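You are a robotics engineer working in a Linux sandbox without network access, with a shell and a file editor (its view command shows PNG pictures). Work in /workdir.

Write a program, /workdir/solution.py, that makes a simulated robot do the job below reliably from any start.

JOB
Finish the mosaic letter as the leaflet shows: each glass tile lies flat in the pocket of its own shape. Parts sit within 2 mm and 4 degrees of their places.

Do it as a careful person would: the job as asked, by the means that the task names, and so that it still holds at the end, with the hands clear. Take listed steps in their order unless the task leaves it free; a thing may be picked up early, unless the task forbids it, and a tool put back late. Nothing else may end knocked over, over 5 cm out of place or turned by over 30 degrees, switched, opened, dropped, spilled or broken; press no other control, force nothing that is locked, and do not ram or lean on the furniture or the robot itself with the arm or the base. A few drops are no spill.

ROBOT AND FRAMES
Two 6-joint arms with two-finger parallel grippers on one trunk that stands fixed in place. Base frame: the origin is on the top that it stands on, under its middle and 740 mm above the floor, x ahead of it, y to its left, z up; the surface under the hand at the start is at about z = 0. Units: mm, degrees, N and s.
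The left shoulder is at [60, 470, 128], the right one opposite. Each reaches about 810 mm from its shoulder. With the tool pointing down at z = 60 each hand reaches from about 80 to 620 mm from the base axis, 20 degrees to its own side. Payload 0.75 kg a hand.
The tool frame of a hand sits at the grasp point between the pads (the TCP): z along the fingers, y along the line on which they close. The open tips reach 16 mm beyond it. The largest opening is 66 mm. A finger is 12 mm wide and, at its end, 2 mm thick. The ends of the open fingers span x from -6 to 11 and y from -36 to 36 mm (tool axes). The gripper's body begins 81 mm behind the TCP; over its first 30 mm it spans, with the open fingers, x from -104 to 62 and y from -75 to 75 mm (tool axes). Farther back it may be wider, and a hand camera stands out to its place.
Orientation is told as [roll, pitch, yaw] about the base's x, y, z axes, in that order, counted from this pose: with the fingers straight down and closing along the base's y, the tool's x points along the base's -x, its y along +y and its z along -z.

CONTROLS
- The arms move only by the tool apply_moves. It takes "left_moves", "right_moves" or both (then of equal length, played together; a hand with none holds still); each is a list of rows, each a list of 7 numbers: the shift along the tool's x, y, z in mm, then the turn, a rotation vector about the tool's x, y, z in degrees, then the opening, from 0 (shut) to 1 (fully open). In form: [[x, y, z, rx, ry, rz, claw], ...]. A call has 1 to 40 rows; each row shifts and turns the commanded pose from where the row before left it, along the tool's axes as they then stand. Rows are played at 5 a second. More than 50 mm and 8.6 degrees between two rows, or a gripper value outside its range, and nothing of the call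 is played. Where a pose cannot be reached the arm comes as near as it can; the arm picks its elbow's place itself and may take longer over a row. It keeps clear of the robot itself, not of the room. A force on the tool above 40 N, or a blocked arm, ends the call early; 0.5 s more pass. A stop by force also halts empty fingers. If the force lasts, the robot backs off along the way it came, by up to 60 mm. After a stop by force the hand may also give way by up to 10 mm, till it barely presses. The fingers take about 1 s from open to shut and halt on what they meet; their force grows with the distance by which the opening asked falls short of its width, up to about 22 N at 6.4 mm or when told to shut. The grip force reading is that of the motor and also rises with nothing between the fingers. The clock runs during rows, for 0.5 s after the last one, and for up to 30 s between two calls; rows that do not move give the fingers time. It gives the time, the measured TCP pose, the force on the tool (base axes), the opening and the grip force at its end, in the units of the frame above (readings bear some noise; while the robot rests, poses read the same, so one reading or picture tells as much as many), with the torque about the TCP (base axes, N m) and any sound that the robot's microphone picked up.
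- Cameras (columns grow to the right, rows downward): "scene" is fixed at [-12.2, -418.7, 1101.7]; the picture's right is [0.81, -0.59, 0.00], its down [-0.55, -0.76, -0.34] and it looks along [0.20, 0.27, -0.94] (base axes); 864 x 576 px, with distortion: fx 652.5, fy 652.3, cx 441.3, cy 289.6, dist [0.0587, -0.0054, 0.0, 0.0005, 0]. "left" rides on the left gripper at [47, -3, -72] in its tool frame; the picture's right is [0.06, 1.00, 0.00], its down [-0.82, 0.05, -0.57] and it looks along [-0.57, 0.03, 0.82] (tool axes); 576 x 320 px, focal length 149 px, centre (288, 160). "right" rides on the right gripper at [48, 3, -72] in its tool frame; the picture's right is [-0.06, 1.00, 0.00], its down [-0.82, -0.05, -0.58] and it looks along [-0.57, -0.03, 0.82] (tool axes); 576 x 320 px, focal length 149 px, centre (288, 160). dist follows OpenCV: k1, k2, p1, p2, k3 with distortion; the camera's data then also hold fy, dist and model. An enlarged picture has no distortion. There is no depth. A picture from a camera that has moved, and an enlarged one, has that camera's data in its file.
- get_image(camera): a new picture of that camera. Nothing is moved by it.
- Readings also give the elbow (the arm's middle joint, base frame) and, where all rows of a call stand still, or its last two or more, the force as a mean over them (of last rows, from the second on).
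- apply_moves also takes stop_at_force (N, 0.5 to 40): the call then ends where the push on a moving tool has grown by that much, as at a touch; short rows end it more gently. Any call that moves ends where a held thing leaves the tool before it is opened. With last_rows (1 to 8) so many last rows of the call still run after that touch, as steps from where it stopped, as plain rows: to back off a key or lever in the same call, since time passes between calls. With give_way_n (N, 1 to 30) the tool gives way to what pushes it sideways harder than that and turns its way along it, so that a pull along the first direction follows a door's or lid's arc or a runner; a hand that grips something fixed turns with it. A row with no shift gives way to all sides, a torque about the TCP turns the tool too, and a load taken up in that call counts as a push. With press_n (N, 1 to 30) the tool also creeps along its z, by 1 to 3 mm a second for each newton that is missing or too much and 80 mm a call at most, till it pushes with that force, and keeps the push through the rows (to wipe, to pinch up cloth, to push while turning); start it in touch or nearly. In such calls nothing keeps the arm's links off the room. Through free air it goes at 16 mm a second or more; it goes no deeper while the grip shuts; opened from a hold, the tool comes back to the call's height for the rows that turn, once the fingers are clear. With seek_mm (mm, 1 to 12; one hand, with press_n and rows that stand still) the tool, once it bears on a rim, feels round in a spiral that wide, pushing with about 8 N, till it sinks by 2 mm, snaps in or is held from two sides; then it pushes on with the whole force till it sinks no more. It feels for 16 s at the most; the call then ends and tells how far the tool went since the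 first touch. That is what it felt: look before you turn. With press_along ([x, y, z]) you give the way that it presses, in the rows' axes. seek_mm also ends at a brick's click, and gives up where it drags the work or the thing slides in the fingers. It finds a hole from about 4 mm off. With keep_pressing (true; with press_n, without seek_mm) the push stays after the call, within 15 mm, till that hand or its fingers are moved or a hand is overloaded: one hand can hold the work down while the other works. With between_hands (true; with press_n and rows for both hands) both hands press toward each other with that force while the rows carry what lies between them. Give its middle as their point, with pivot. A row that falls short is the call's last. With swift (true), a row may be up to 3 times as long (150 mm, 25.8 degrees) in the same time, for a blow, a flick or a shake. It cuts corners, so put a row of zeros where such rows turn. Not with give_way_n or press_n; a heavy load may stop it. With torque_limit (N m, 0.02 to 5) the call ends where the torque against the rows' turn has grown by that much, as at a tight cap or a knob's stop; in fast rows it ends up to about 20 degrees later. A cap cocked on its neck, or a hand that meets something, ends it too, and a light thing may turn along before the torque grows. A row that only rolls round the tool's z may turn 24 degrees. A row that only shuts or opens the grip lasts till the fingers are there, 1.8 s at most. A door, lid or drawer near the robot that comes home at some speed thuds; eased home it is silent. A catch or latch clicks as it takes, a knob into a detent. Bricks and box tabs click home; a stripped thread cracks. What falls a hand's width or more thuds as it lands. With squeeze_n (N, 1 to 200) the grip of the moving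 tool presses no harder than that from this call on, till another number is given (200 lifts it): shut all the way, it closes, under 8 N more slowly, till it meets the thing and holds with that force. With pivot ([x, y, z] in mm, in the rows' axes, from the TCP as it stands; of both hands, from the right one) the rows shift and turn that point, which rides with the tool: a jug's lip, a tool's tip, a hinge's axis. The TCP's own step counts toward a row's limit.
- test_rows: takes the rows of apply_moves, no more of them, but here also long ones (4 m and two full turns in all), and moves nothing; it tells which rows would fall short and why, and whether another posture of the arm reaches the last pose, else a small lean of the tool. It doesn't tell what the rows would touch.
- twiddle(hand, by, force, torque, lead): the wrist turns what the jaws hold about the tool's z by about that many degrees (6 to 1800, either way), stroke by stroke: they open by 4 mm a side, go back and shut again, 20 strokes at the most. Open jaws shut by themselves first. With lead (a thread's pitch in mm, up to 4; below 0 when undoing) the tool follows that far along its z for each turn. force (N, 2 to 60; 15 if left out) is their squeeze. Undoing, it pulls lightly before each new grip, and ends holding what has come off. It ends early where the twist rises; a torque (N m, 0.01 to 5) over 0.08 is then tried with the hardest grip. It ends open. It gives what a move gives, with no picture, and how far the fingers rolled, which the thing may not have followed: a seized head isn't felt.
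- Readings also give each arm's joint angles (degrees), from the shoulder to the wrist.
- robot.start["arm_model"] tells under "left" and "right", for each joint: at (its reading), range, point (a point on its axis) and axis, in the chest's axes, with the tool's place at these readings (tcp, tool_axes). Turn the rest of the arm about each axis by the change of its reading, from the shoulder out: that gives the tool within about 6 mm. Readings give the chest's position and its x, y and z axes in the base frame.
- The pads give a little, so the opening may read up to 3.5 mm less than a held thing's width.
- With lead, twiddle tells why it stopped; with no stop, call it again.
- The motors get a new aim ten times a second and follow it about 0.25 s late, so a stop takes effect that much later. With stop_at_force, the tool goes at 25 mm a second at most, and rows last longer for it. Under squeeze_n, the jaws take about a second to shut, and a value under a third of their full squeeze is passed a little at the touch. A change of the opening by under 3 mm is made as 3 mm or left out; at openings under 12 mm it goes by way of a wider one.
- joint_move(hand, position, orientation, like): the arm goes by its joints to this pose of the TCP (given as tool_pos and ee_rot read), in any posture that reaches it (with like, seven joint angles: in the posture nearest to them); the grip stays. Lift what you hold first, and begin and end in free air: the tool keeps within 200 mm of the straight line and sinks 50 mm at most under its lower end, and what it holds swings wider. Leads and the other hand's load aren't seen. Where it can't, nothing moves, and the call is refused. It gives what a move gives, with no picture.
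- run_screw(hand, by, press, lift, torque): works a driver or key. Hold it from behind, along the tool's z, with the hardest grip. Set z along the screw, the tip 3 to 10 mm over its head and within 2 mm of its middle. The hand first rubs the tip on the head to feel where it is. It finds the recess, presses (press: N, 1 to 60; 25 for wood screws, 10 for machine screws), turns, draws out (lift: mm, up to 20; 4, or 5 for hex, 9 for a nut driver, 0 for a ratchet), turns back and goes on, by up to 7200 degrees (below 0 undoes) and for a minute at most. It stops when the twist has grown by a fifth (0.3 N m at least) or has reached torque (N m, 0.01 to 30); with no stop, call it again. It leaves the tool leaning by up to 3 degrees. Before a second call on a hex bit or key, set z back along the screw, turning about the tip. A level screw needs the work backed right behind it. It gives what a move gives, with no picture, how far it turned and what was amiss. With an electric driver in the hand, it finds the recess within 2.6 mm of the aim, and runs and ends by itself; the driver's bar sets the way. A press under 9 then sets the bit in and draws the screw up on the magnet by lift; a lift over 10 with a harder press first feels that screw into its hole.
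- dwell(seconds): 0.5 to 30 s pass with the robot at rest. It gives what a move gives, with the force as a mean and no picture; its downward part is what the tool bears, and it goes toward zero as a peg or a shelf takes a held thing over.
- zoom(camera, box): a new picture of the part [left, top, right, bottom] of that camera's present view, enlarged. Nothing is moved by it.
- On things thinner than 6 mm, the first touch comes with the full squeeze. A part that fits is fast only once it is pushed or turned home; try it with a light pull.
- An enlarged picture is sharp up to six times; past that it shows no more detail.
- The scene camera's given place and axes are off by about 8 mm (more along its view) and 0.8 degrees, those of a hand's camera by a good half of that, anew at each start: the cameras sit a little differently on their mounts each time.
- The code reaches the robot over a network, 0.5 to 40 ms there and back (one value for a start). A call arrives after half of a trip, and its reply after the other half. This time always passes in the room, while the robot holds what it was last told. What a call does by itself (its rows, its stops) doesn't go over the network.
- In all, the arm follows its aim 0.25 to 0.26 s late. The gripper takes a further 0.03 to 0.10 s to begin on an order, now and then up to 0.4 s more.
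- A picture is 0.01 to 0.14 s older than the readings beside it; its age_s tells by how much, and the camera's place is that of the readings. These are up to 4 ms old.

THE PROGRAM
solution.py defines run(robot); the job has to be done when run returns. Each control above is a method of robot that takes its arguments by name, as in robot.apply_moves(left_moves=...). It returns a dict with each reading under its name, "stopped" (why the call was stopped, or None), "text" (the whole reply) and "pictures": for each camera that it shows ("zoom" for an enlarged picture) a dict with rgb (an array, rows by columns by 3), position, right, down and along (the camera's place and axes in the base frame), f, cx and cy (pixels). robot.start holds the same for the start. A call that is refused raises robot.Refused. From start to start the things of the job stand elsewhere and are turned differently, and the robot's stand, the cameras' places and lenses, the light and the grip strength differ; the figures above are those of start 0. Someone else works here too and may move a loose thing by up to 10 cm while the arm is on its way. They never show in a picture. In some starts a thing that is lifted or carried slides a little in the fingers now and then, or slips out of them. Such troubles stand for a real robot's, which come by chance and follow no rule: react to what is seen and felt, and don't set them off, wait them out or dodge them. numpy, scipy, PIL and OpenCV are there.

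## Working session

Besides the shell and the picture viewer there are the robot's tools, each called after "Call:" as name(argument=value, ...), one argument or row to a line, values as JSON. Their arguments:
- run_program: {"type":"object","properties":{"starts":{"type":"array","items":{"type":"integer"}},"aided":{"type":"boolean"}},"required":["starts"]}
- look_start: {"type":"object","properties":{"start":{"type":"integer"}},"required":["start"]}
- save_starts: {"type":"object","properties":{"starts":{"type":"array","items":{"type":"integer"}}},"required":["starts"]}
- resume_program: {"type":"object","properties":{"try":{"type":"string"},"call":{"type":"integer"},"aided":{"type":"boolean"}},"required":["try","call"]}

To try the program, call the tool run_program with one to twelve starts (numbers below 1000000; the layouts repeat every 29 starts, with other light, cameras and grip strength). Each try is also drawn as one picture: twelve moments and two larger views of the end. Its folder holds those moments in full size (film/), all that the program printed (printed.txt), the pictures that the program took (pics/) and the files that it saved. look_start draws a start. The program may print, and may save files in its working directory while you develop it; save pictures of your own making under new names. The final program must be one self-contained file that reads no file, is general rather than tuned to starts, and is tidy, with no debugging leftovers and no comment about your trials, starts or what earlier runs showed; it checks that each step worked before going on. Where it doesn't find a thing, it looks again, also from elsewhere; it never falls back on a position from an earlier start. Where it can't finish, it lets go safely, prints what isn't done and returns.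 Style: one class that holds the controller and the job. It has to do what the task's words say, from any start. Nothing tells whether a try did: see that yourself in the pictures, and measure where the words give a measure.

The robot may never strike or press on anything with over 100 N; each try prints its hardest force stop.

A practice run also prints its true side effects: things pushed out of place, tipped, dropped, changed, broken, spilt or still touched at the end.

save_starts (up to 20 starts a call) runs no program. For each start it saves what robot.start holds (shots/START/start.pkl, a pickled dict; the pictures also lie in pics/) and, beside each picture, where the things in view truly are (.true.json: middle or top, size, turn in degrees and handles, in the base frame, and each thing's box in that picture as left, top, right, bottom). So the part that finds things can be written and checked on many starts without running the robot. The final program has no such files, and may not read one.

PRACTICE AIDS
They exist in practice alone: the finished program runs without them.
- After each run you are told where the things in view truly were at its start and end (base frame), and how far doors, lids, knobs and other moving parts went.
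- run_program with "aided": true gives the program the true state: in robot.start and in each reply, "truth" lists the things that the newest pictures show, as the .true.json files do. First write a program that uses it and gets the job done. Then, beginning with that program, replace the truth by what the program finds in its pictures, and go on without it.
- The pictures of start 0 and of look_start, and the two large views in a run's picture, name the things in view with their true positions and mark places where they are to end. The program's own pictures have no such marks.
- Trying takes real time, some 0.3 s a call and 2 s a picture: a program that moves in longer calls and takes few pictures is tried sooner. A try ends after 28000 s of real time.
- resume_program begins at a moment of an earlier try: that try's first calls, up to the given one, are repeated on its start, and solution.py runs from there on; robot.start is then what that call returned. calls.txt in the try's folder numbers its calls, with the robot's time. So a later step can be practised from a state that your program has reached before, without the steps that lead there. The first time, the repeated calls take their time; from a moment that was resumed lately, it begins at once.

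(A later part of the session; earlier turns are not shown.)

View /workdir/dev/view/s.png

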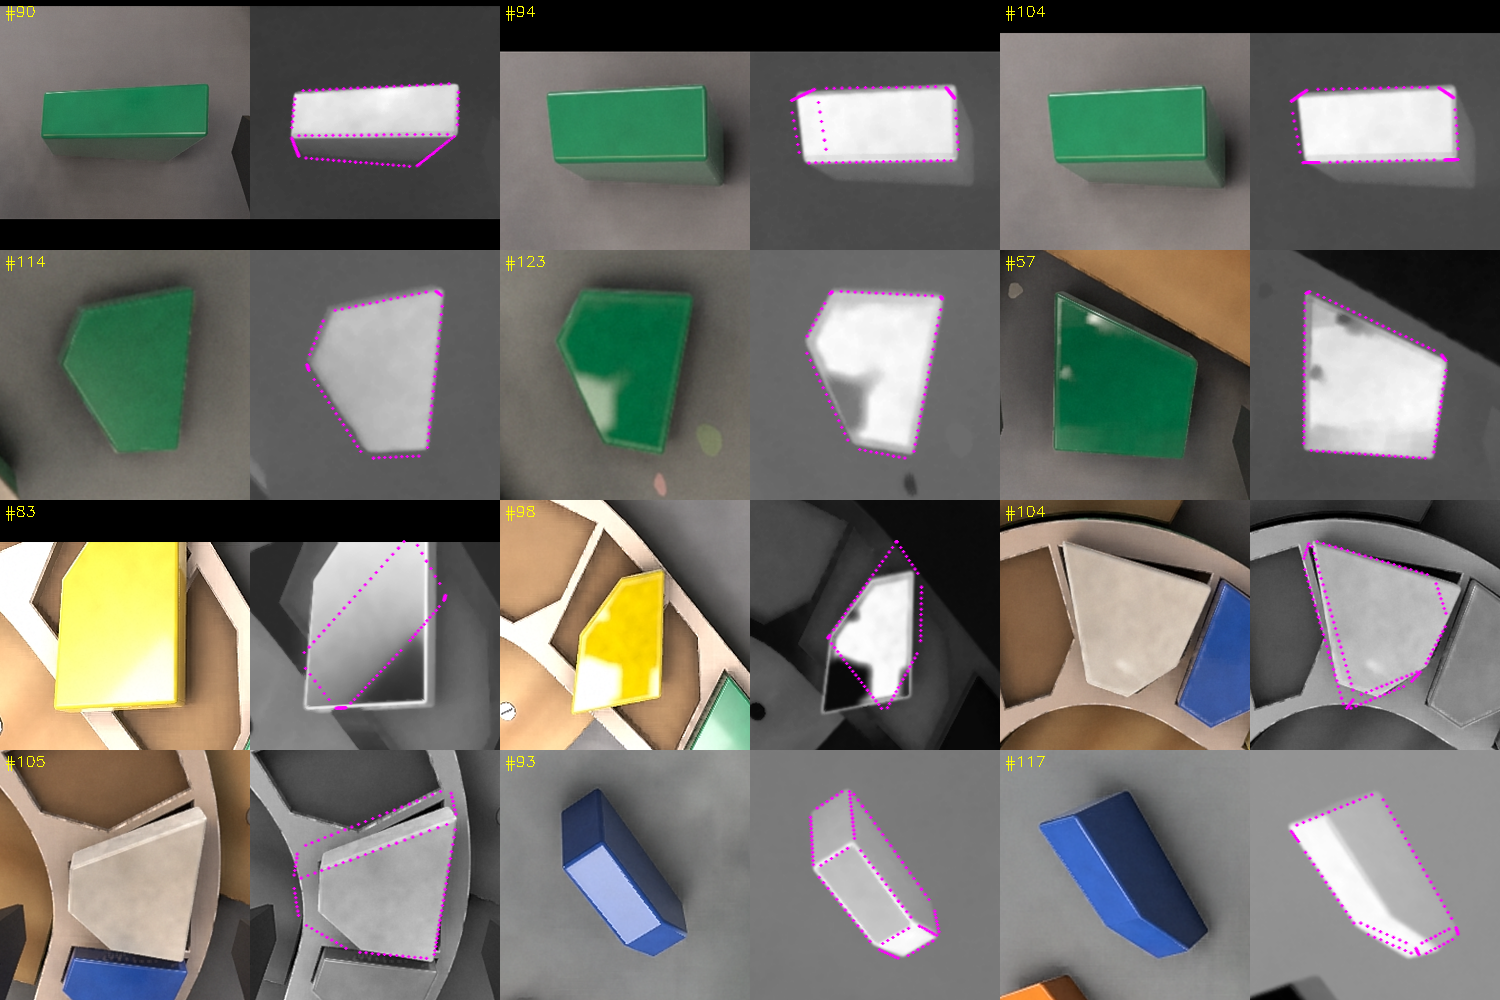

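```bash
cd /workdir && wc -l src/*.py dev/*.py | tail -40 && cat dev/build.sh && cat src/a_head.py
```

```text
    45 dev/lib.py
    21 dev/n1.py
     7 dev/n2.py
    40 dev/n3.py
    53 dev/n4.py
    10 dev/nd.py
    35 dev/p1.py
    19 dev/plot.py
     6 dev/q.py
    21 dev/r1.py
    17 dev/r2.py
    29 dev/rs.py
    16 dev/s1.py
    29 dev/s2.py
     1 dev/s3.py
    16 dev/s4.py
    26 dev/s5.py
    15 dev/s6.py
    15 dev/sheet.py
    20 dev/show.py
    15 dev/st.py
    16 dev/sym.py
    49 dev/t1.py
    23 dev/t10.py
     8 dev/t2.py
    21 dev/t3.py
    12 dev/t4.py
     5 dev/t5.py
     9 dev/t6.py
    13 dev/t7.py
    12 dev/t8.py
    13 dev/t9.py
    15 dev/u1.py
    34 dev/u2.py
    14 dev/u3.py
    13 dev/util.py
    11 dev/w1.py
     7 dev/w2.py
    12 dev/z1.py
  4667 total
#!/bin/bash
# usage: build.sh [dev scripts]
cd /workdir; cat src/[a-y]_*.py > dev/core.py; cat dev/core.py "$@" > solution.py; python3 -m py_compile solution.py; date
"""Lay the twelve glass tiles of the mosaic letter U into their pockets.

The scene camera finds the blank, the leaflet and the tiles.  Each arm is then
calibrated with its hand camera, on its own fingertips and on the blank.  Tile
by tile, in the leaflet's order, a hand takes the tile by its inner and outer
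edge, measures how it sits in the fingers and steers it into its pocket by
sight.  A tile that no arm can both reach and lay is first set down on a free
spot and taken anew; one that has fallen is looked for and, if need be, turned
face up again.

Lengths are in mm, angles in radians unless named otherwise; poses are 4 x 4
matrices.  A hand's "grip" frame has the tool's axes and lies midway between
the ends of its fingers.
"""
import contextlib
import itertools
from types import SimpleNamespace

import cv2
import numpy as np
from scipy.optimize import least_squares
from scipy.spatial.transform import Rotation

DEG = np.pi / 180

# The kit.  The blank's frame lies on the table under its middle, with x toward
# the tips of the U.  The pockets are listed in the order of the leaflet's steps.
POCKETS = (
    ((101.43, 62.97), (101.44, 105.02), (54.22, 104.99), (70.00, 62.96)),
    ((66.86, 62.94), (56.27, 90.64), (37.96, 105.00), (21.74, 104.96), (29.22, 62.86)),
    ((14.36, 62.93), (23.53, 77.62), (18.64, 104.89), (-10.55, 103.93), (-1.06, 62.75)),
    ((-7.45, 77.04), (-13.52, 103.31), (-60.01, 83.46), (-29.62, 53.44), (-15.12, 58.49)),
    ((-53.10, 27.71), (-41.31, 41.34), (-42.95, 62.44), (-62.55, 81.76), (-81.81, 61.67)),
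    ((-54.75, 25.03), (-74.10, 47.90), (-88.71, 45.58), (-100.36, 16.75), (-59.54, 6.46)),
    ((-56.96, -18.84), (-58.44, -6.56), (-74.61, 7.24), (-100.77, 13.81), (-98.56, -25.76)),
    ((-65.21, -79.22), (-41.23, -44.83), (-55.96, -21.74), (-97.59, -28.56)),
    ((-1.30, -104.17), (-7.88, -76.31), (-23.65, -54.58), (-39.31, -46.22), (-63.13, -81.21)),
    ((37.38, -105.05), (28.95, -62.96), (6.57, -62.17), (-4.84, -76.07), (1.89, -104.86)),
    ((75.51, -62.93), (32.06, -62.97), (37.47, -90.09), (50.30, -104.84), (63.01, -104.90)),
    ((101.69, -104.78), (101.70, -62.94), (78.36, -62.97), (66.25, -105.05)),
)
COLOURS = ("green", "yellow", "blue", "white", "orange", "green",
           "red", "white", "blue", "yellow", "red", "orange")
# Tiles that are their own mirror image, so that either face may be up.
REVERSIBLE = (7,)
HUES = {"red": (0.82, -0.41, -0.41), "orange": (0.72, -0.03, -0.69), "yellow": (0.49, 0.32, -0.81),
        "green": (-0.73, 0.68, 0.05), "blue": (-0.58, -0.21, 0.79)}
RIM_HEIGHT, POCKET_DEPTH, POCKET_PLAY = 31.0, 4.0, 0.7
TILE_HEIGHT, TILE_ROUNDING, GLINT_WIDTH = 13.0, 1.0, 1.4
BEND_X, BEND_INNER, BEND_OUTER, TIPS_X = 2.94, 54.92, 111.0, 108.06
JIG_BLOCKS = (((-113, 55), (-36, 122)), ((-113, -127), (-35, -60)), ((-55, -55), (29, 55)))
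JIG_HEIGHT = 15.0
# The leaflet's frame lies on the middle of its front foot, with x to its back.
LEAFLET_WIDTH, LEAFLET_DEPTH, LEAFLET_TOP = 420.0, 193.0, (149.0, 265.0)
# The bench, in the blank's frame: a wall bounds it on the left, and its far corners are kept for supplies.
WALL_Y, SUPPLIES, SUPPLIES_HEIGHT = 710.0, ((240.0, 510.0), (400.0, 710.0)), 190.0

# The robot.
FINGERTIPS = (3.3, 0.0, 16.0)
FULL_OPENING = 66.0
TOOL_DOWN = np.diag([-1.0, 1.0, -1.0])
# Balls (x, y, z, radius) that cover the gripper's body, in the grip frame.
GRIPPER_BODY = np.array(
    [(-3, y, -112, 25) for y in (-54, -27, 0, 27, 54)]
    + [(-3, y, -85, 22) for y in (-42, 42)]
    + [(-45, 0, -135, 22), (-82, 0, -135, 29), (45, 0, -92, 16), (-3, 0, -160, 36), (-3, 0, -216, 40)], float)
# Balls that cover the camera mast, in the base frame.
MAST = np.array([(0, 0, z, 52) for z in (5, 30)] + [(0, 0, z, 44) for z in (55, 75)]
                + [(-0.27 * (z - 90), 0, z, 21) for z in range(100, 460, 15)], float)
# Cylinders (radius, height) that cover an arm's foot.
ARM_FOOT = ((102.0, 6.0), (66.0, 72.0), (36.0, 150.0))
# The upper arm's length, and the half width and half thickness of its top.
UPPER_ARM = (300.0, 35.0, 30.0)
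# How far a joint's aim must lead it before it moves, backward and forward.
FRICTION_LEAD = np.radians([[-0.12, -2.0, -0.9, -0.15, -0.1, -0.15], [0.12, 0.0, 0.0, 0.15, 0.3, 0.15]])
JOINT_SCATTER = np.radians([0.05, 0.08, 0.1, 0.1, 0.15, 0.1])

WORK_AREA = ((-110.0, -720.0), (690.0, 720.0))
# Places for the hand cameras to search, ahead of the blank and to its left.
SEARCH_GRID = ((-220, -30, 160), (-470, -280, -95, 95, 280, 470))
PARK = (290.0, 450.0, 200.0)
# Hand poses from which the blank is seen: short of its middle, aside, height and turn in degrees.
CALIBRATION_VIEWS = ((90, 0, 200, 0), (80, 110, 110, -70), (-10, 0, 130, 160), (80, -110, 110, 70), (220, 0, 90, 0),
                     (140, 60, 150, -30), (140, -60, 150, 30), (50, 0, 110, -100), (160, 0, 180, 0))
# The middle of what a hand camera sees beside the fingers, in the grip's axes.
LINE_OF_SIGHT = np.array([-0.12, 0.0, 0.99])
GRIP_HEIGHT, HOVER = 7.2, 26.0
# How far a carried tile is expected to stray in the fingers, along and about the grip's axes.
CARRIED = (1.0, 0.3, 1.0, 0.003, 0.01, 0.02)
MOST_LEAN = 51 * DEG
MOST_TURNS = 16


class Trouble(Exception):
    """A step did not work out; the job goes on from a new look at things."""


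def rigid(position=(0.0, 0.0, 0.0), rotvec=(0.0, 0.0, 0.0), axes=None):
    """The pose with this position, turned by a rotation vector or given by its axes."""
    pose = np.eye(4)
    pose[:3, 3] = position
    if axes is None:
        pose[:3, :3] = cv2.Rodrigues(np.array(rotvec, float))[0]
    else:
        u, _, v = np.linalg.svd(axes)
        pose[:3, :3] = u @ v
    return pose


def twist(six):
    return rigid(six[:3], six[3:6])


def untwist(pose):
    return np.r_[pose[:3, 3], Rotation.from_matrix(pose[:3, :3]).as_rotvec()]


def inverse(pose):
    return np.linalg.inv(pose)


def moved(pose, points):
    return np.asarray(points, float) @ pose[:3, :3].T + pose[:3, 3]


def raised(pose, height):
    return rigid((0, 0, height)) @ pose


def flat_pose(x, y, z, yaw):
    return rigid((x, y, z), (0, 0, yaw))


def hand_pose(x, y, z, yaw):
    """Fingers straight down, the hand camera facing the way of yaw."""
    return flat_pose(x, y, z, yaw) @ rigid(axes=TOOL_DOWN)


def yaw_of(pose):
    return np.arctan2(pose[1, 0], pose[0, 0])


def tilt_of(pose):
    return np.arccos(np.clip(pose[2, 2], -1, 1))


def lean_of(grip):
    return np.pi - tilt_of(grip)


def offset(goal, pose):
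    """Shift and turn that bring pose to goal, in the outer frame's axes."""
    return np.r_[goal[:3, 3] - pose[:3, 3], Rotation.from_matrix(goal[:3, :3] @ pose[:3, :3].T).as_rotvec()]


def apart(pose, others):
    """Whether a tile in this pose is another one than those in the other poses."""
    return all(np.linalg.norm(middle_of(pose) - middle_of(other)) >= 22 for other in others)


def middle_of(pose):
    return moved(pose, (0, 0, TILE_HEIGHT / 2))


def row(before, after, claw):
    """The row of apply_moves that leads from one tool pose to another."""
    step = untwist(inverse(before) @ after)
    return [*step[:3].tolist(), *np.degrees(step[3:]).tolist(), claw]


def wrapped(angle):
    return (angle + np.pi) % (2 * np.pi) - np.pi


def unit(vectors):
    return vectors / np.maximum(np.linalg.norm(vectors, axis=-1, keepdims=True), 1e-9)


def at_height(points, z):
    points = np.asarray(points, float)
    return np.concatenate([points, np.broadcast_to(z, points.shape[:-1])[..., None]], axis=-1)


def side_normals(polygon):
    along = unit(np.roll(polygon, -1, axis=0) - polygon)
    return np.c_[along[:, 1], -along[:, 0]]


def inset(polygon, by):
    normals = side_normals(polygon)
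    reach = (normals * polygon).sum(axis=1) - by
    return np.array([np.linalg.solve(normals[[i - 1, i]], reach[[i - 1, i]]) for i in range(len(polygon))])


def centroid(polygon):
    moments = cv2.moments(polygon.astype(np.float32))
    return np.array([moments["m10"], moments["m01"]]) / moments["m00"]


def outline(polygon, z, step=2.0, margin=1.5):
    """Samples along a counter-clockwise polygon: rows of point, tangent and outward direction."""
    rows = []
    for a, b, normal in zip(polygon, np.roll(polygon, -1, axis=0), side_normals(polygon)):
        length = np.linalg.norm(b - a)
        spots = np.linspace(margin, length - margin, max(2, int(length / step))) if length > 3 * margin \
            else [length / 2]
        rows += [[(*(a + (b - a) * s / length), z), (*((b - a) / length), 0), (*normal, 0)] for s in spots]
    return np.array(rows)


def all_edges(polygon, step):
    """Samples along all edges of a tile: their points, and the normals of the two faces that meet at each."""
    normals, up = at_height(side_normals(polygon), 0), np.array([0, 0, 1.0])
    rows = [(point + z * up, normal, way * up) for point, _, normal in outline(polygon, 0.0, step, 2.5)
            for z, way in ((0, -1), (TILE_HEIGHT, 1))]
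    rows += [((*corner, z), normals[i - 1], normals[i]) for i, corner in enumerate(polygon)
             for z in np.linspace(2.5, TILE_HEIGHT - 2.5, max(2, int(TILE_HEIGHT / step)))]
    points, first, second = np.transpose(rows, (1, 0, 2))
    return points - 0.3 * TILE_ROUNDING * unit(first + second), first, second


def visible_edges(edges, eyes, inner):
    """Rows as from outline for each eye, of the silhouette or else of the edges that show within it.

    The outward direction is the shorter the more an edge is foreshortened, and zero where it is not seen.
    """
    points, first, second = edges
    sight = unit(eyes[..., None, :] - points)
    a, b = (np.einsum("...ij,ij->...i", sight, normals)[..., None] for normals in (first, second))
    shown = np.minimum(a, b) > 0.15 if inner else a * b < 0
    outward = (a * second - b * first) * np.where(a > b, 1, -1) * shown
    return np.stack(np.broadcast_arrays(points, unit(np.cross(first, second)), outward), axis=-2)


def prism(polygon, low, high):
    return np.vstack([at_height(polygon, low), at_height(polygon, high)])


def prism_distance(points, polygon, height):
    """About how far points lie outside a convex prism that stands on z = 0."""
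    normals = side_normals(polygon)
    aside = (points[..., :2] @ normals.T - (normals * polygon).sum(axis=1)).max(axis=-1)
    return corner_distance(aside, points[..., 2] - height)


def corner_distance(a, b):
    return np.where((a > 0) & (b > 0), np.hypot(a, b), np.maximum(a, b))


def rectangle(low, high):
    return np.array([low, (high[0], low[1]), high, (low[0], high[1])], float)


def letter_shape():
    """The outline of the U, counter-clockwise."""
    turn = np.linspace(90 * DEG, 270 * DEG, 46)
    arc = np.c_[np.cos(turn), np.sin(turn)]
    return np.vstack([[(TIPS_X, BEND_OUTER)], arc * BEND_OUTER + (BEND_X, 0),
                      [(TIPS_X, -BEND_OUTER), (TIPS_X, -BEND_INNER)],
                      arc[::-1] * BEND_INNER + (BEND_X, 0), [(TIPS_X, BEND_INNER)]])


def finger_corners(opening, side, depths):
    """Corners of a finger's cross sections at these distances from its end, in the grip frame."""
    return np.array([(x, side * (opening / 2 + y), -d) for d in depths
                     for x in (5.0 + 0.197 * d, -5.0 - 0.355 * d)
                     for y in (-0.09 + 0.1 * d, 1.59 + 0.454 * d)])


def finger_edges(opening):
    """The outline of both fingers' ends as the hand camera sees it; rows as from outline."""
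    rows = []
    for side in (1, -1):
        ends, backs = finger_corners(opening, side, (0, 22)).reshape(2, 4, 3)
        for a, b, outward in ((ends[1], backs[1], (0, side, 0)), (ends[0], ends[2], (0, -side, 0)),
                              (ends[2], backs[2], (0, -side, 0))):
            rows += [(a + share * (b - a), unit(b - a), outward) for share in np.linspace(0.1, 0.9, 12)]
    return np.array(rows)


def disc(radius):
    return cv2.getStructuringElement(cv2.MORPH_ELLIPSE, (1 + 2 * round(radius),) * 2)


def project(view, points):
    """Pixel positions of points given in the camera's frame."""
    return points[..., :2] / np.maximum(points[..., 2:], 1e-3) * view.f + view.centre


def pixels(view, points):
    return project(view, moved(inverse(view.pose), points))


def sample(image, where):
    """The image at these pixel positions; NaN outside it."""
    grid = np.clip(where - 0.5, -1e4, 1e4).reshape(where.shape[0], -1, 2).astype(np.float32)
    values = cv2.remap(image, grid, None, cv2.INTER_LINEAR, borderMode=cv2.BORDER_CONSTANT,
                       borderValue=(np.nan,) * 3)
    return values.reshape(where.shape[:-1] + image.shape[2:])


class Mosaic:
    """The controller and the job."""

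    def __init__(self, robot):
        self.robot = robot
        self.reading = robot.start
        self.random = np.random.default_rng(0)
        self.arms = [self.make_arm(name) for name in ("left", "right")]
        self.scene = self.make_view(robot.start["pictures"]["scene"])
        self.pockets = [np.array(pocket, float) for pocket in POCKETS]
        self.shapes = [inset(pocket, POCKET_PLAY) - centroid(pocket) for pocket in self.pockets]
        self.seats = [rigid((*centroid(pocket), RIM_HEIGHT - POCKET_DEPTH)) for pocket in self.pockets]
        self.blank = None
        self.leaflet = None
        self.loose = {}
        self.laid = set()
        self.turns = [0] * len(POCKETS)
```

```bash
cd /workdir && cat src/b_see.py
```

```text
    # ---------------------------------------------------------------- pictures

    @staticmethod
    def make_view(picture):
        axes = np.stack([picture[name] for name in ("right", "down", "along")], axis=1)
        return SimpleNamespace(image=np.asarray(picture["rgb"], np.float32), f=picture["f"],
                               centre=np.array([picture["cx"], picture["cy"]]),
                               pose=rigid(picture["position"], axes=axes), covers=[])

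    def look(self, arm, points=None):
        """A picture by an arm's camera, or by the scene camera, enlarged so as to frame these points."""
        lens = arm.lens if arm else self.scene
        if arm:
            lens.pose = self.grip_pose(arm) @ arm.mount
        size = np.array(lens.image.shape[1::-1], float)
        low, high = np.zeros(2), size
        if points is not None:
            where = np.clip(pixels(lens, points), 0, size)
            low, high = where.min(axis=0), where.max(axis=0)
        half = size / 2 * np.clip(((high - low) / size).max(), 1 / 6, 1)
        middle = np.clip((low + high) / 2, half, size - half)
        box = np.clip([middle - half, middle + half], 0, size).ravel()
        reply = self.robot.zoom(camera=arm.name if arm else "scene", box=box.tolist())
        view = self.make_view(reply["pictures"]["zoom"])
        view.pose = lens.pose
        if arm:
            view.covers = [moved(self.grip_pose(arm), finger_corners(self.opening(arm), side, (0, 55)))
                           for side in (1, -1)]
        return view

    @staticmethod
    def hidden(view, covers, margin):
        """An image that is 1 where convex bodies, given by their corners, stand in the way."""
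        mask = np.zeros(view.image.shape[:2], np.uint8)
        for corners in covers:
            seen = moved(inverse(view.pose), corners)
            if seen[:, 2].min() > 3:
                hull = cv2.convexHull(np.clip(project(view, seen), -1e4, 1e4).astype(np.int32))
                cv2.fillConvexPoly(mask, hull, 1)
                cv2.polylines(mask, [hull], True, 1, 1 + int(2 * margin * view.f / seen[:, 2].max()))
        return mask.astype(np.float32)

    @staticmethod
    def contrast(view, kind, pose):
        """An image whose values fall as one leaves a thing of this kind, at about this pose, across its outline."""
        if kind in HUES:
            hue = np.float32(HUES[kind])
            like, unlike = view.image @ hue, np.abs(view.image @ np.cross(hue, np.float32([0.577] * 3)))
            like -= np.clip(1.5 * unlike - 0.5 * like - 5, 0, np.maximum(like, 0))
            glint = GLINT_WIDTH * view.f / np.linalg.norm(pose[:3, 3] - view.pose[:3, 3])
            return cv2.morphologyEx(like, cv2.MORPH_CLOSE, disc(glint / 2))
        weights = {"white": (0.1, 0.2, 0.7), "pocket": (0, -0.4, -0.6), "finger": (-0.33, -0.33, -0.33)}
        return view.image @ np.float32(weights[kind])

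    # ------------------------------------------------------------ model fitting

    def measure_edges(self, view, image, mask, pose, edges, reach, either_way):
        """Find each model edge across its direction.

        Returns which samples are in view and, for those, the pixels that a small twist of the model
        moves them by, their distance from the edge found (NaN if there is none) and their pixels per mm.
        """
        to_camera = inverse(view.pose) @ pose
        seen = moved(to_camera, edges[:, 0])
        where = project(view, seen)
        along = unit(project(view, moved(to_camera, edges[:, 0] + edges[:, 1])) - where)
        across = np.c_[-along[:, 1], along[:, 0]]
        scale = ((project(view, moved(to_camera, edges[:, 0] + edges[:, 2])) - where) * across).sum(axis=1)
        across, scale = across * np.sign(scale)[:, None], np.abs(scale)
        keep = (seen[:, 2] > 20) & (scale > 0.3) & (sample(mask, where[:, None])[:, 0] == 0)
        if not keep.any():
            return keep, np.zeros((0, 6)), np.zeros(0), np.zeros(0)
        edges, seen, where, along, across, scale = (a[keep] for a in (edges, seen, where, along, across, scale))
        window = np.maximum(reach * scale, 1.5)[:, None]
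        steps = np.arange(-np.ceil(window.max()) - 1.5, np.ceil(window.max()) + 1.6, 0.5)
        line = where[:, None] + steps[:, None] * across[:, None]
        profile = sum(sample(image, line + shift * along[:, None]) for shift in (-1.3, 0, 1.3)) / 3
        fall = np.nan_to_num(profile[:, :-3] - profile[:, 3:])
        steps = steps[:-3] + 0.75
        if either_way or image.ndim == 3:
            fall = np.linalg.norm(np.atleast_3d(fall), axis=2)
        merit = np.where(np.abs(steps) <= window + 0.5, fall * np.exp(-0.5 * (steps / window) ** 2), -1)
        merit[:, 1:-1] *= (fall[:, 1:-1] >= fall[:, :-2]) & (fall[:, 1:-1] >= fall[:, 2:])
        peak = np.clip(merit.argmax(axis=1), 1, len(steps) - 2)
        before, top, after = (fall[np.arange(len(peak)), peak + i] for i in (-1, 0, 1))
        distance = steps[peak] + 0.25 * np.clip((after - before) / np.maximum(2 * top - before - after, 1e-6), -1, 1)
        distance[(top < 3.5) | (merit.max(axis=1) <= 0)] = np.nan
        pull = view.f / seen[:, 2:] * np.c_[across, -(across * seen[:, :2]).sum(axis=1) / seen[:, 2]]
        pull = pull @ to_camera[:3, :3]
        return keep, np.c_[pull, np.cross(edges[:, 0], pull)], distance, scale

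    def fit(self, sights, pose, kind, spread, reaches, about=np.eye(4), play=0.3):
        """Refine a pose on the edges in several pictures.

        sights lists (view, contrast image, mask, function from pose to edges).  spread is how far the model's
        frame about may stray from the first guess.  support is the share of the edges in view that match.
        """
        expected, turn, scaling = pose, about[:3, :3].T, np.eye(7)
        scaling[:6, :6] = np.block([[turn, turn @ np.cross(np.eye(3), about[:3, 3]).T], [0 * turn, turn]])
        # A seventh unknown takes up the pixels by which glare widens the pale rim.
        scaling /= np.r_[spread, 1.0 if kind == "pocket" else 0.001][:, None]
        stiffness = scaling.T @ scaling
        for reach in reaches:
            parts = [self.measure_edges(view, image, mask, pose, edges(pose), reach, kind == "white")
                     for view, image, mask, edges in sights]
            in_view, slopes, distance, scale = (np.concatenate(part) for part in zip(*parts))
            found = np.isfinite(distance)
            slopes, distance, scale = np.c_[slopes[found], np.ones(found.sum())], distance[found], scale[found]
            strayed, change = np.r_[untwist(inverse(expected) @ pose), 0], np.zeros(7)
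            for narrowing in (1.5, 2, 3, 4, 6, 8):
                miss = (distance - slopes @ change) / np.maximum(reach * scale / narrowing, 0.45)
                weight = 1 / (1 + miss ** 2) ** 2
                change = np.linalg.solve(slopes.T @ (slopes * weight[:, None]) + stiffness,
                                         slopes.T @ (weight * distance) - stiffness @ strayed)
            pose = pose @ twist(change)
        matched = np.zeros_like(in_view)
        matched[np.flatnonzero(in_view)[found]] = np.abs(distance - slopes @ change) < np.maximum(play * scale, 0.7)
        return SimpleNamespace(pose=pose, matched=matched, in_view=in_view,
                               support=matched.sum() / max(in_view.sum(), 1))

    def scan(self, view, image, edges, pose, spread, pivot, count=1200):
        """Search widely round pose, at random and ever more closely, for the best match of a thing's outline.

        edges gives the outline as seen from places in the thing's frame; spread is about pivot.
        Returns the pose and the mean fall of the image across the outline.
        """
        to_pivot, to_camera, width = inverse(pivot) @ pose, inverse(view.pose) @ pivot, 1.8
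        scale = view.f / np.linalg.norm(moved(inverse(view.pose), middle_of(pose)))
        guesses = self.random.normal(size=(3 * count, 6)) * spread
        for coarse in (3.0, 2.0, 1.5, 1.0, 1.0, 0.7):
            blurred = cv2.GaussianBlur(image, (0, 0), max(0.6, 0.3 * coarse * width * scale))
            poses = np.tile(np.eye(4), (len(guesses), 1, 1))
            poses[:, :3, :3], poses[:, :3, 3] = Rotation.from_rotvec(guesses[:, 3:]).as_matrix(), guesses[:, :3]
            poses = to_camera @ poses @ to_pivot
            points, _, outward = np.moveaxis(edges(inverse(poses)[:, :3, 3]), -2, 0)
            weights = np.linalg.norm(outward, axis=-1)
            inner, outer = (sample(blurred, project(view, (points + by * width * outward)
                                                    @ poses[:, :3, :3].transpose(0, 2, 1) + poses[:, None, :3, 3]))
                            for by in (-coarse, 0.6))
            fall = (np.clip(np.nan_to_num(inner - outer), -35, 35) * weights).sum(axis=-1) / weights.sum(axis=-1)
            best = guesses[np.argsort(-fall)[:count // 40]]
            scatter = 0.3 * np.cov(best.T) + np.diag(0.002 * np.square(spread))
            guesses = np.vstack([best, best[self.random.integers(len(best), size=count)]
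                                 + self.random.multivariate_normal(np.zeros(6), scatter, count)])
        return pivot @ twist(best[0]) @ to_pivot, fall.max()

    def match_outlines(self, view, area, shapes, low, high, count):
        """Slide and turn flat shapes over an area; yields (shape's index, x, y, yaw, share that matches).

        Sides that face the camera are looked for at the height low, the others at the height high.
        """
        cell, ways = 2.0, 16
        fine = np.stack(np.meshgrid(*(np.arange(a, b, cell / 2) for a, b in zip(*area))), axis=-1)
        ground = fine[::2, ::2]
        tensors = []
        for z in (low, high):
            flat = cv2.GaussianBlur(sample(view.image, pixels(view, at_height(fine, z))), (0, 0), 0.8)
            dy, dx = (np.nan_to_num(d) for d in np.gradient(flat, axis=(0, 1)))
            tensors.append([cv2.blur((a * b).sum(axis=2), (2, 2))[::2, ::2] for a, b in ((dx, dx), (dx, dy), (dy, dy))])
        border = int(max(np.abs(edges[:, 0, :2]).max() for edges in shapes) * 1.5 / cell) + 2
        maps = []
        for angle in np.arange(ways) * 2 * np.pi / ways:
            c, s = np.cos(angle), np.sin(angle)
            xx, xy, yy = np.where((view.pose[:2, 3] - ground) @ (c, s) > 0, *tensors)
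            power = np.maximum(c * c * xx + 2 * c * s * xy + s * s * yy, 0)
            strength = np.clip(np.sqrt(power) / 8 - 0.2, 0, 1) * (power / (xx + yy + 1e-6)) ** 3
            strength = 0.5 * strength + 0.5 * cv2.dilate(strength, np.ones((3, 3)))
            maps.append(np.pad((100 * strength).astype(np.uint16), border))
        rows, columns = ground.shape[:2]
        for index, edges in enumerate(shapes):
            best, best_yaw = np.zeros((rows, columns), np.uint16), np.zeros((rows, columns))
            turns = int(np.linalg.norm(edges[:, 0, :2], axis=1).max() * 2)
            for yaw in np.arange(turns) * 2 * np.pi / turns:
                shifts = np.rint(moved(flat_pose(0, 0, 0, yaw), edges[:, 0])[:, :2] / cell).astype(int) + border
                facing = np.rint((np.arctan2(edges[:, 2, 1], edges[:, 2, 0]) + yaw) * ways / (2 * np.pi)).astype(int)
                total = np.zeros_like(best)
                for (i, j), way in zip(shifts, facing % ways):
                    total += maps[way][j:j + rows, i:i + columns]
                best_yaw[total > best] = yaw
                best = np.maximum(best, total)
            for _ in range(count):
                j, i = np.unravel_index(best.argmax(), best.shape)
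                yield index, *ground[j, i], best_yaw[j, i], best[j, i] / (100 * len(edges))
                best[max(j - 6, 0):j + 7, max(i - 6, 0):i + 7] = 0

    # -------------------------------------------------------------- the blank

    def rim_edges(self, step=2.0):
        """The edges of the blank's pale top, with 'outward' pointing onto it."""
        border = outline(letter_shape(), RIM_HEIGHT, step, 3.0) * np.array([1, 1, -1])[:, None]
        return np.vstack([border] + [outline(pocket, RIM_HEIGHT, step)
                                     for k, pocket in enumerate(self.pockets) if k not in self.laid])

    def rough_rim(self):
        return np.vstack([outline(inset(pocket, 0.5), RIM_HEIGHT, 14.0, 5.0) for pocket in self.pockets])

    def scan_blank(self, view, pose, spread, pivot):
        edges = self.rim_edges()[::4]
        return self.scan(view, self.contrast(view, "pocket", pose), lambda _: edges, pose, spread, pivot)[0]

    def fit_blank(self, view, pose, spread, reaches, about=rigid((0, 0, RIM_HEIGHT))):
        edges = self.rim_edges()
        covers = [moved(pose @ self.seats[k], prism(self.shapes[k], POCKET_DEPTH, TILE_HEIGHT)) for k in self.laid]
        sight = view, self.contrast(view, "pocket", pose), self.hidden(view, view.covers + covers, 1.5), lambda _: edges
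        return self.fit([sight], pose, "pocket", spread, reaches, about)

    @staticmethod
    def blank_corners(pose, margin):
        reach = BEND_OUTER + margin
        return moved(pose, at_height(rectangle((-reach, -reach), (reach, reach)), RIM_HEIGHT))

    def find_blank(self, arm):
        """Find the blank with an arm's camera, or with the scene camera, whose pose is then corrected by it."""
        view = self.look(arm)
        for _, x, y, yaw, _ in self.match_outlines(view, WORK_AREA, [self.rough_rim()], RIM_HEIGHT, RIM_HEIGHT, 4):
            guess = flat_pose(x, y, 0, yaw)
            view = self.look(arm, self.blank_corners(guess, 15))
            pose = self.scan_blank(view, guess, (4, 4, 6, 0.02, 0.02, 0.03), guess)
            found = self.fit_blank(view, pose, (15, 15, 15, 0.03, 0.03, 0.05), (1.5, 1.0, 0.7, 0.5))
            if found.support > 0.55:
                self.blank = flat_pose(*found.pose[:2, 3], 0, yaw_of(found.pose))
                if not arm:
                    self.scene.pose = self.blank @ inverse(found.pose) @ self.scene.pose
                return True
        return False

    # ------------------------------------------------------------- the leaflet

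    def find_leaflet(self, arm):
        """Find the leaflet as a bright leaning rectangle that faces the robot."""
        view = self.look(arm)
        slope = np.hypot(*LEAFLET_TOP)
        face = np.array([(0, 1, 0), (LEAFLET_TOP[0] / slope, 0, LEAFLET_TOP[1] / slope)])
        edges = outline(rectangle((-LEAFLET_WIDTH / 2, 0), (LEAFLET_WIDTH / 2, slope)), 0, 20.0, 10.0)[..., :2] @ face
        paper = np.log(view.image.min(axis=2) + 20)
        guesses = np.array(list(itertools.product(np.arange(250, 700, 7.0), np.arange(-420, 421, 7.0),
                                                  np.arange(-30, 31, 2.5) * DEG)))
        for width in (7.0, 5.0, 3.0, 2.5):
            blurred = cv2.GaussianBlur(paper, (0, 0), 0.15 * width)
            scores = []
            for part in np.array_split(guesses, 1 + len(guesses) // 5000):
                turns = Rotation.from_rotvec(np.outer(part[:, 2], (0, 0, 1))).as_matrix().transpose(0, 2, 1)
                inner, outer = (sample(blurred, pixels(view, (edges[:, 0] + by * edges[:, 2]) @ turns
                                                       + at_height(part[:, None, :2], 0)))
                                for by in (-width, width))
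                bright = np.nan_to_num(np.clip(inner - np.percentile(paper[::8, ::8], 97), -0.6, -0.2) + 0.4)
                scores.append((np.clip(np.nan_to_num(inner - outer), -0.1, 0.3) + 0.5 * bright).mean(axis=1))
            scores = np.concatenate(scores)
            best = guesses[np.argsort(-scores)[:40]]
            guesses = np.vstack([best, np.repeat(best, 60, axis=0)
                                 + self.random.normal(size=(2400, 3)) * (0.6, 0.6, 0.003) * width])
        if scores.max() > 0.12:
            self.leaflet = flat_pose(best[0, 0], best[0, 1], 0, best[0, 2])
        return self.leaflet is not None

    # --------------------------------------------------------------- the tiles

    def tile_edges(self, k, view, pose):
        """A tile's edges in a picture: its near face, then its far one, with no outward direction where unseen."""
        edges = outline(self.shapes[k], 0.0, 1.5, 2.0)
        eye = moved(inverse(pose), view.pose[:3, 3])
        sight = (*eye[:2], max(eye[2], TILE_HEIGHT - eye[2])) - edges[:, 0]
        slant = np.arctan2((sight * edges[:, 2]).sum(axis=1), sight[:, 2])
        shown = np.sin(slant) * TILE_HEIGHT * view.f / np.linalg.norm(sight, axis=1) > 3.5
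        near, bend = edges.copy(), np.where(slant > 0, 30 * DEG, -slant)
        near[:, 0] -= TILE_ROUNDING * (1 - np.cos(bend))[:, None] * edges[:, 2]
        near[:, 0, 2] = TILE_HEIGHT - TILE_ROUNDING * (1 - np.sin(bend))
        edges[~shown | (k in self.laid), 2] = 0
        edges = np.vstack([near, edges])
        if eye[2] < TILE_HEIGHT / 2:
            edges[:, 0, 2] = TILE_HEIGHT - edges[:, 0, 2]
        return edges

    def tile_corners(self, k, pose, margin=0.0):
        shape = self.shapes[k] + margin * unit(self.shapes[k])
        return moved(pose, prism(shape, 0, TILE_HEIGHT))

    def fit_tile(self, view, k, guesses, spread, reaches=(3.0, 2.0, 1.2, 0.8, 0.5), about=np.eye(4)):
        """Fit a tile's edges from each of the first guesses, and give the best fit.

        A side matches by its top or by its foot; seen is the share of the outline that is in view.
        """
        sight = (view, self.contrast(view, COLOURS[k], guesses[0]), self.hidden(view, view.covers, 1.0),
                 lambda pose: self.tile_edges(k, view, pose))
        fits = [self.fit([sight], guess, COLOURS[k], spread, reaches, about) for guess in guesses]
        for found in fits:
            matched, in_view = (flags.reshape(2, -1).any(axis=0) for flags in (found.matched, found.in_view))
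            found.support, found.seen = matched.sum() / max(in_view.sum(), 1), in_view.mean()
            found.merit = found.support + 0.5 * found.matched.mean() - 0.1 * min(tilt_of(found.pose), 0.6)
        return max(fits, key=lambda found: found.merit)

    def tumbles(self, view, k, middle):
        """Ways in which a tile on the line of sight through middle may lie, as (pose, spread, pivot) for scan.

        It rests on one of its faces or sides; where something is near, it may also lean on that.
        """
        ray, yaws = unit(view.pose[:3, 3] - middle), np.arange(10) * 36 * DEG
        for stage, rest in self.rests(k, 2):
            on_table = middle + ray * (middle_of(rest)[2] - middle[2]) / ray[2]
            for yaw in yaws:
                pose = flat_pose(*on_table, yaw) @ rigid(-middle_of(rest)) @ rest
                pose = self.settled(view, k, pose)
                yield pose, (4, 4, 1 + 4 * (middle_of(pose)[2] > on_table[2] + 1), 0.02, 0.02, 0.25), \
                    rigid(middle_of(pose))
                if stage != 1 and self.low_distance(middle_of(pose), without=k) < 40:
                    yield pose, (3, 3, 10, 0.5, 0.5, 0.25), rigid(middle_of(pose), np.cross((0, 0, 1), ray))

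    def fit_tumbled(self, view, k, middle, expected=None):
        """Fit a tile that lies anyhow about a place, perhaps near an expected pose."""
        image, mask = self.contrast(view, COLOURS[k], rigid(middle)), self.hidden(view, view.covers, 1.0)
        # The shaded sides are to count as much as the top.
        ring = outline(rectangle((-1, -1), (1, 1)), 0.0, 0.2, 0.1)[:, :1]
        inside, outside = (np.median(np.nan_to_num(sample(image, pixels(view, middle + by * ring)))) for by in (5, 42))
        clipped = np.minimum(image, max((inside + outside) / 2, outside + 15))
        rough, fine = (all_edges(self.shapes[k], step) for step in (9.0, 1.5))

        def search(pose, spread, pivot, count):
            return self.scan(view, clipped, lambda eyes: visible_edges(rough, eyes, False), pose, spread, pivot, count)

        tries = [(*search(*tumble, 300), *tumble[1:]) for tumble in self.tumbles(view, k, middle)]
        tries.sort(key=lambda found: -found[1])
        if expected is not None:
            tries.insert(0, (expected, 0, (4, 4, 4, 0.1, 0.1, 0.1), rigid(middle_of(expected))))
        fits = []
        for pose, _, spread, pivot in tries:
            if len(fits) == 8 or any(np.linalg.norm(offset(pose, found.pose)[3:]) < 0.2 for found in fits):
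                continue
            pivot = rigid(middle_of(pose), axes=pivot[:3, :3])
            pose, fall = search(pose, np.multiply(spread, 0.5), pivot, 600)
            sights = [(view, shades, mask, lambda pose, inner=inner: visible_edges(fine, moved(inverse(pose), view.pose[:3, 3]), inner))
                      for shades, inner in ((image, False), (view.image, True))]
            found = self.fit(sights, pose, COLOURS[k], spread, (2.0, 1.2, 0.8, 0.8), inverse(pose) @ pivot, 0.6)
            found.seen = found.in_view.sum() / sum(s[3](found.pose)[:, 2].any(axis=1).sum() for s in sights)
            found.fall = fall
            fits.append(found)
        most = max(found.fall for found in fits)
        for found in fits:
            found.merit = found.support + found.fall / max(most, 1) + self.plausible(view, k, found.pose) - 0.03 * tilt_of(found.pose)
        self.fits = fits
        return max(fits, key=lambda found: found.merit)

    def colour_match(self, view, k, pose):
        """From 0 to 1, how well the colours within a tile's silhouette suit that tile."""
        edge = outline(self.shapes[k], TILE_HEIGHT, 1.5, 2.0)
        inner = np.vstack([edge[:, 0] - by * edge[:, 2] for by in (1.5, 4, 8)])
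        inside, table = (sample(view.image, pixels(view, moved(pose, points))[:, None])[:, 0]
                         for points in (inner, edge[:, 0] + 12 * edge[:, 2]))
        inside, table = (colours[np.isfinite(colours[:, 0])] for colours in (inside, table))
        if min(len(inside), len(table)) < 10:
            return 0.0
        table = table[np.argsort(np.ptp(table, axis=1) / (table.sum(axis=1) + 1))[:len(table) // 2]].mean(axis=0)
        colour = inside.mean(axis=0) * np.clip(table.mean() / (table + 1), 0.9, 1.1)
        chroma = colour - colour.mean()
        vivid = np.linalg.norm(chroma)
        if COLOURS[k] == "white":
            vivid, light = min(vivid, np.sqrt(3) * inside.mean(axis=0).std()), colour.mean() / table.mean()
            return float(np.clip((32 - vivid) / 14, 0, 1) * np.clip((light - 0.85) / 0.15, 0, 1))
        hue_error = np.arccos(np.clip(chroma @ unit(np.array(HUES[COLOURS[k]])) / max(vivid, 1e-6), -1, 1))
        return float(np.clip((32 * DEG - hue_error) / (14 * DEG), 0, 1) * np.clip((vivid - 4) / 12, 0, 1))

    def in_sight(self, view, pose):
        """Whether the leaflet, which has tiles printed on it, leaves the view of a tile in this pose free."""
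        ray = middle_of(pose) + np.outer(np.geomspace(0.002, 1, 60), view.pose[:3, 3] - middle_of(pose))
        return self.leaflet_distance(ray).min() > 0

    def plausible(self, view, k, pose):
        """Whether a tile could rest in this pose, and be seen there."""
        edge = moved(pose, np.vstack([outline(self.shapes[k], z, 6.0, 0.0)[:, 0] for z in (0.0, TILE_HEIGHT)]))
        inside = np.minimum(self.low_distance(edge, tiles=False), edge[:, 2]).min() < -17
        afloat = np.minimum(self.low_distance(edge, without=k), edge[:, 2]).min() > 12
        return not inside and not afloat and self.in_sight(view, pose)

    def settled(self, view, k, pose):
        """A tile's pose as seen, brought to rest on a face or side if it nearly does, and out of what it is sunk in."""
        for _, rest in self.rests(k, 2):
            up = pose[:3, :3] @ rest[2, :3]
            if up[2] > np.cos(4 * DEG):
                pose = rigid(middle_of(pose), np.cross(up, (0, 0, 1))) @ rigid(-middle_of(pose)) @ pose
        lifts = np.outer(np.arange(40), unit(view.pose[:3, 3] - middle_of(pose)))
        points = moved(pose, all_edges(self.shapes[k], 9.0)[0]) + lifts[:, None]
        depths = -np.minimum(self.low_distance(points, without=k), points[..., 2]).min(axis=1)
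        return rigid(lifts[np.argmax(depths < POCKET_DEPTH)]) @ pose

    def match_tiles(self, view, area, wanted, floor, count):
        """Rough poses of these tiles lying level at the height floor in an area, as (share that matches, tile, pose)."""
        shapes = [outline(self.shapes[k], 0, 6.0, 3.0) for k in wanted]
        return [(share, wanted[index], flat_pose(x, y, floor, yaw)) for index, x, y, yaw, share
                in self.match_outlines(view, area, shapes, floor, floor + TILE_HEIGHT - 1, count)]

    def rating(self, view, k, found):
        """A factor from 0 to 1 for a sighting, by its colour, by how much of it is in view and by its place."""
        return self.plausible(view, k, found.pose) * min(1.0, found.seen + 0.15) \
            * (0.75 + 0.25 * self.colour_match(view, k, found.pose))

    def glimpse_tiles(self, view, area):
        """The unlaid tiles that seem to lie flat on the table in an area, as (score, tile, pose), the best first."""
        glimpses = []
        for share, k, pose in self.match_tiles(view, area, self.unlaid(), 0.0, 5):
            if share > 0.35 and self.colour_match(view, k, pose) > 0:
                found = self.fit_tile(view, k, [pose], (5, 5, 1, 0.003, 0.003, 0.2), (3.0, 2.0, 1.2, 0.8))
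                glimpses.append(((share + found.support) / 2 * self.rating(view, k, found), k,
                                 flat_pose(*found.pose[:2, 3], 0, yaw_of(found.pose))))
        return sorted((glimpse for glimpse in glimpses if glimpse[0] > 0.5), key=lambda glimpse: -glimpse[0])

    def spot_tiles(self, arm, glimpses):
        """Enlarge each place where a glimpse does not agree with the map; gives the sightings made there."""
        spotted, places = [], []
        for score, k, place in glimpses:
            if score > 0.6 and apart(place, places) and (k not in self.loose or apart(place, [self.loose[k]])):
                view = self.look(arm, self.tile_corners(k, place, 20))
                for j, pose in [glimpse[1:] for glimpse in glimpses if not apart(glimpse[2], [place])]:
                    found = self.fit_tile(view, j, [pose], (5, 5, 4, 0.01, 0.01, 0.2))
                    spotted.append((found.support * self.rating(view, j, found), j, pose))
            places.append(place)
        return spotted

    def spot_fallen(self, arm, view, area, k):
        """Sightings of a tile lying anyhow in an area, from the patches of its colour that nothing accounts for."""
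        height = 0.8 * RIM_HEIGHT
        ground = np.stack(np.meshgrid(*(np.arange(a, b, 2.0) for a, b in zip(*area))), axis=-1)
        known = [self.tile_corners(j, pose) for j, pose in self.tile_poses().items() if COLOURS[j] == COLOURS[k]]
        colour = self.contrast(view, COLOURS[k], rigid((*np.mean(area, axis=0), height)))
        colour[self.hidden(view, view.covers + known, 0) > 0] = np.nan
        patches = np.nan_to_num(sample(colour, pixels(view, at_height(ground, height))), nan=-50)
        patches = cv2.GaussianBlur(cv2.erode(patches, disc(3)), (0, 0), 3)
        spotted = []
        for _ in range(10):
            middle = ground.reshape(-1, 2)[patches.argmax()]
            patches[np.linalg.norm(ground - middle, axis=-1) < 25] = -np.inf
            guesses = tumbled(k, (*middle, height))
            if max(self.colour_match(view, k, guess) for guess in guesses[::4]) > 0.3 \
                    and self.in_sight(view, guesses[0]):
                close = self.look(arm, self.tile_corners(k, guesses[0], 30))
                found = self.fit_perched(close, k, guesses)
                spotted.append((found.support * self.rating(close, k, found), k, self.settled(k, found.pose)))
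                if spotted[-1][0] > 0.9 or len(spotted) == 3:
                    break
        return spotted

    def note_tiles(self, spotted):
        """Enter the surest of these sightings in the map, one for each tile and for each place."""
        noted = {}
        for score, k, pose in sorted(spotted, key=lambda sighting: -sighting[0]):
            if score > 0.8 and k not in noted and apart(pose, noted.values()):
                noted[k] = pose
        self.loose = {**{k: pose for k, pose in self.loose.items() if apart(pose, noted.values())}, **noted}

    def tile_poses(self):
        return {**self.loose, **{k: self.blank @ self.seats[k] for k in self.laid}}

    def unlaid(self):
        return [k for k in range(len(POCKETS)) if k not in self.laid]

    def missing(self):
        return [k for k in self.unlaid() if k not in self.loose]

    def survey(self):
        """Look for all loose tiles with the scene camera, part by part of the table; gives all glimpses."""
        (x0, y0), (x1, y1) = WORK_AREA
        glimpses = []
        for xs, ys in itertools.product(itertools.pairwise(np.linspace(x0, x1, 3)),
                                        itertools.pairwise(np.linspace(y0, y1, 4))):
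            area = ((xs[0] - 35, ys[0] - 35), (xs[1] + 35, ys[1] + 35))
            glimpses += self.glimpse_tiles(self.look(None, at_height(rectangle(*area), 0)), area)
        glimpses.sort(key=lambda glimpse: -glimpse[0])
        self.note_tiles(self.spot_tiles(None, glimpses))
        return glimpses
```

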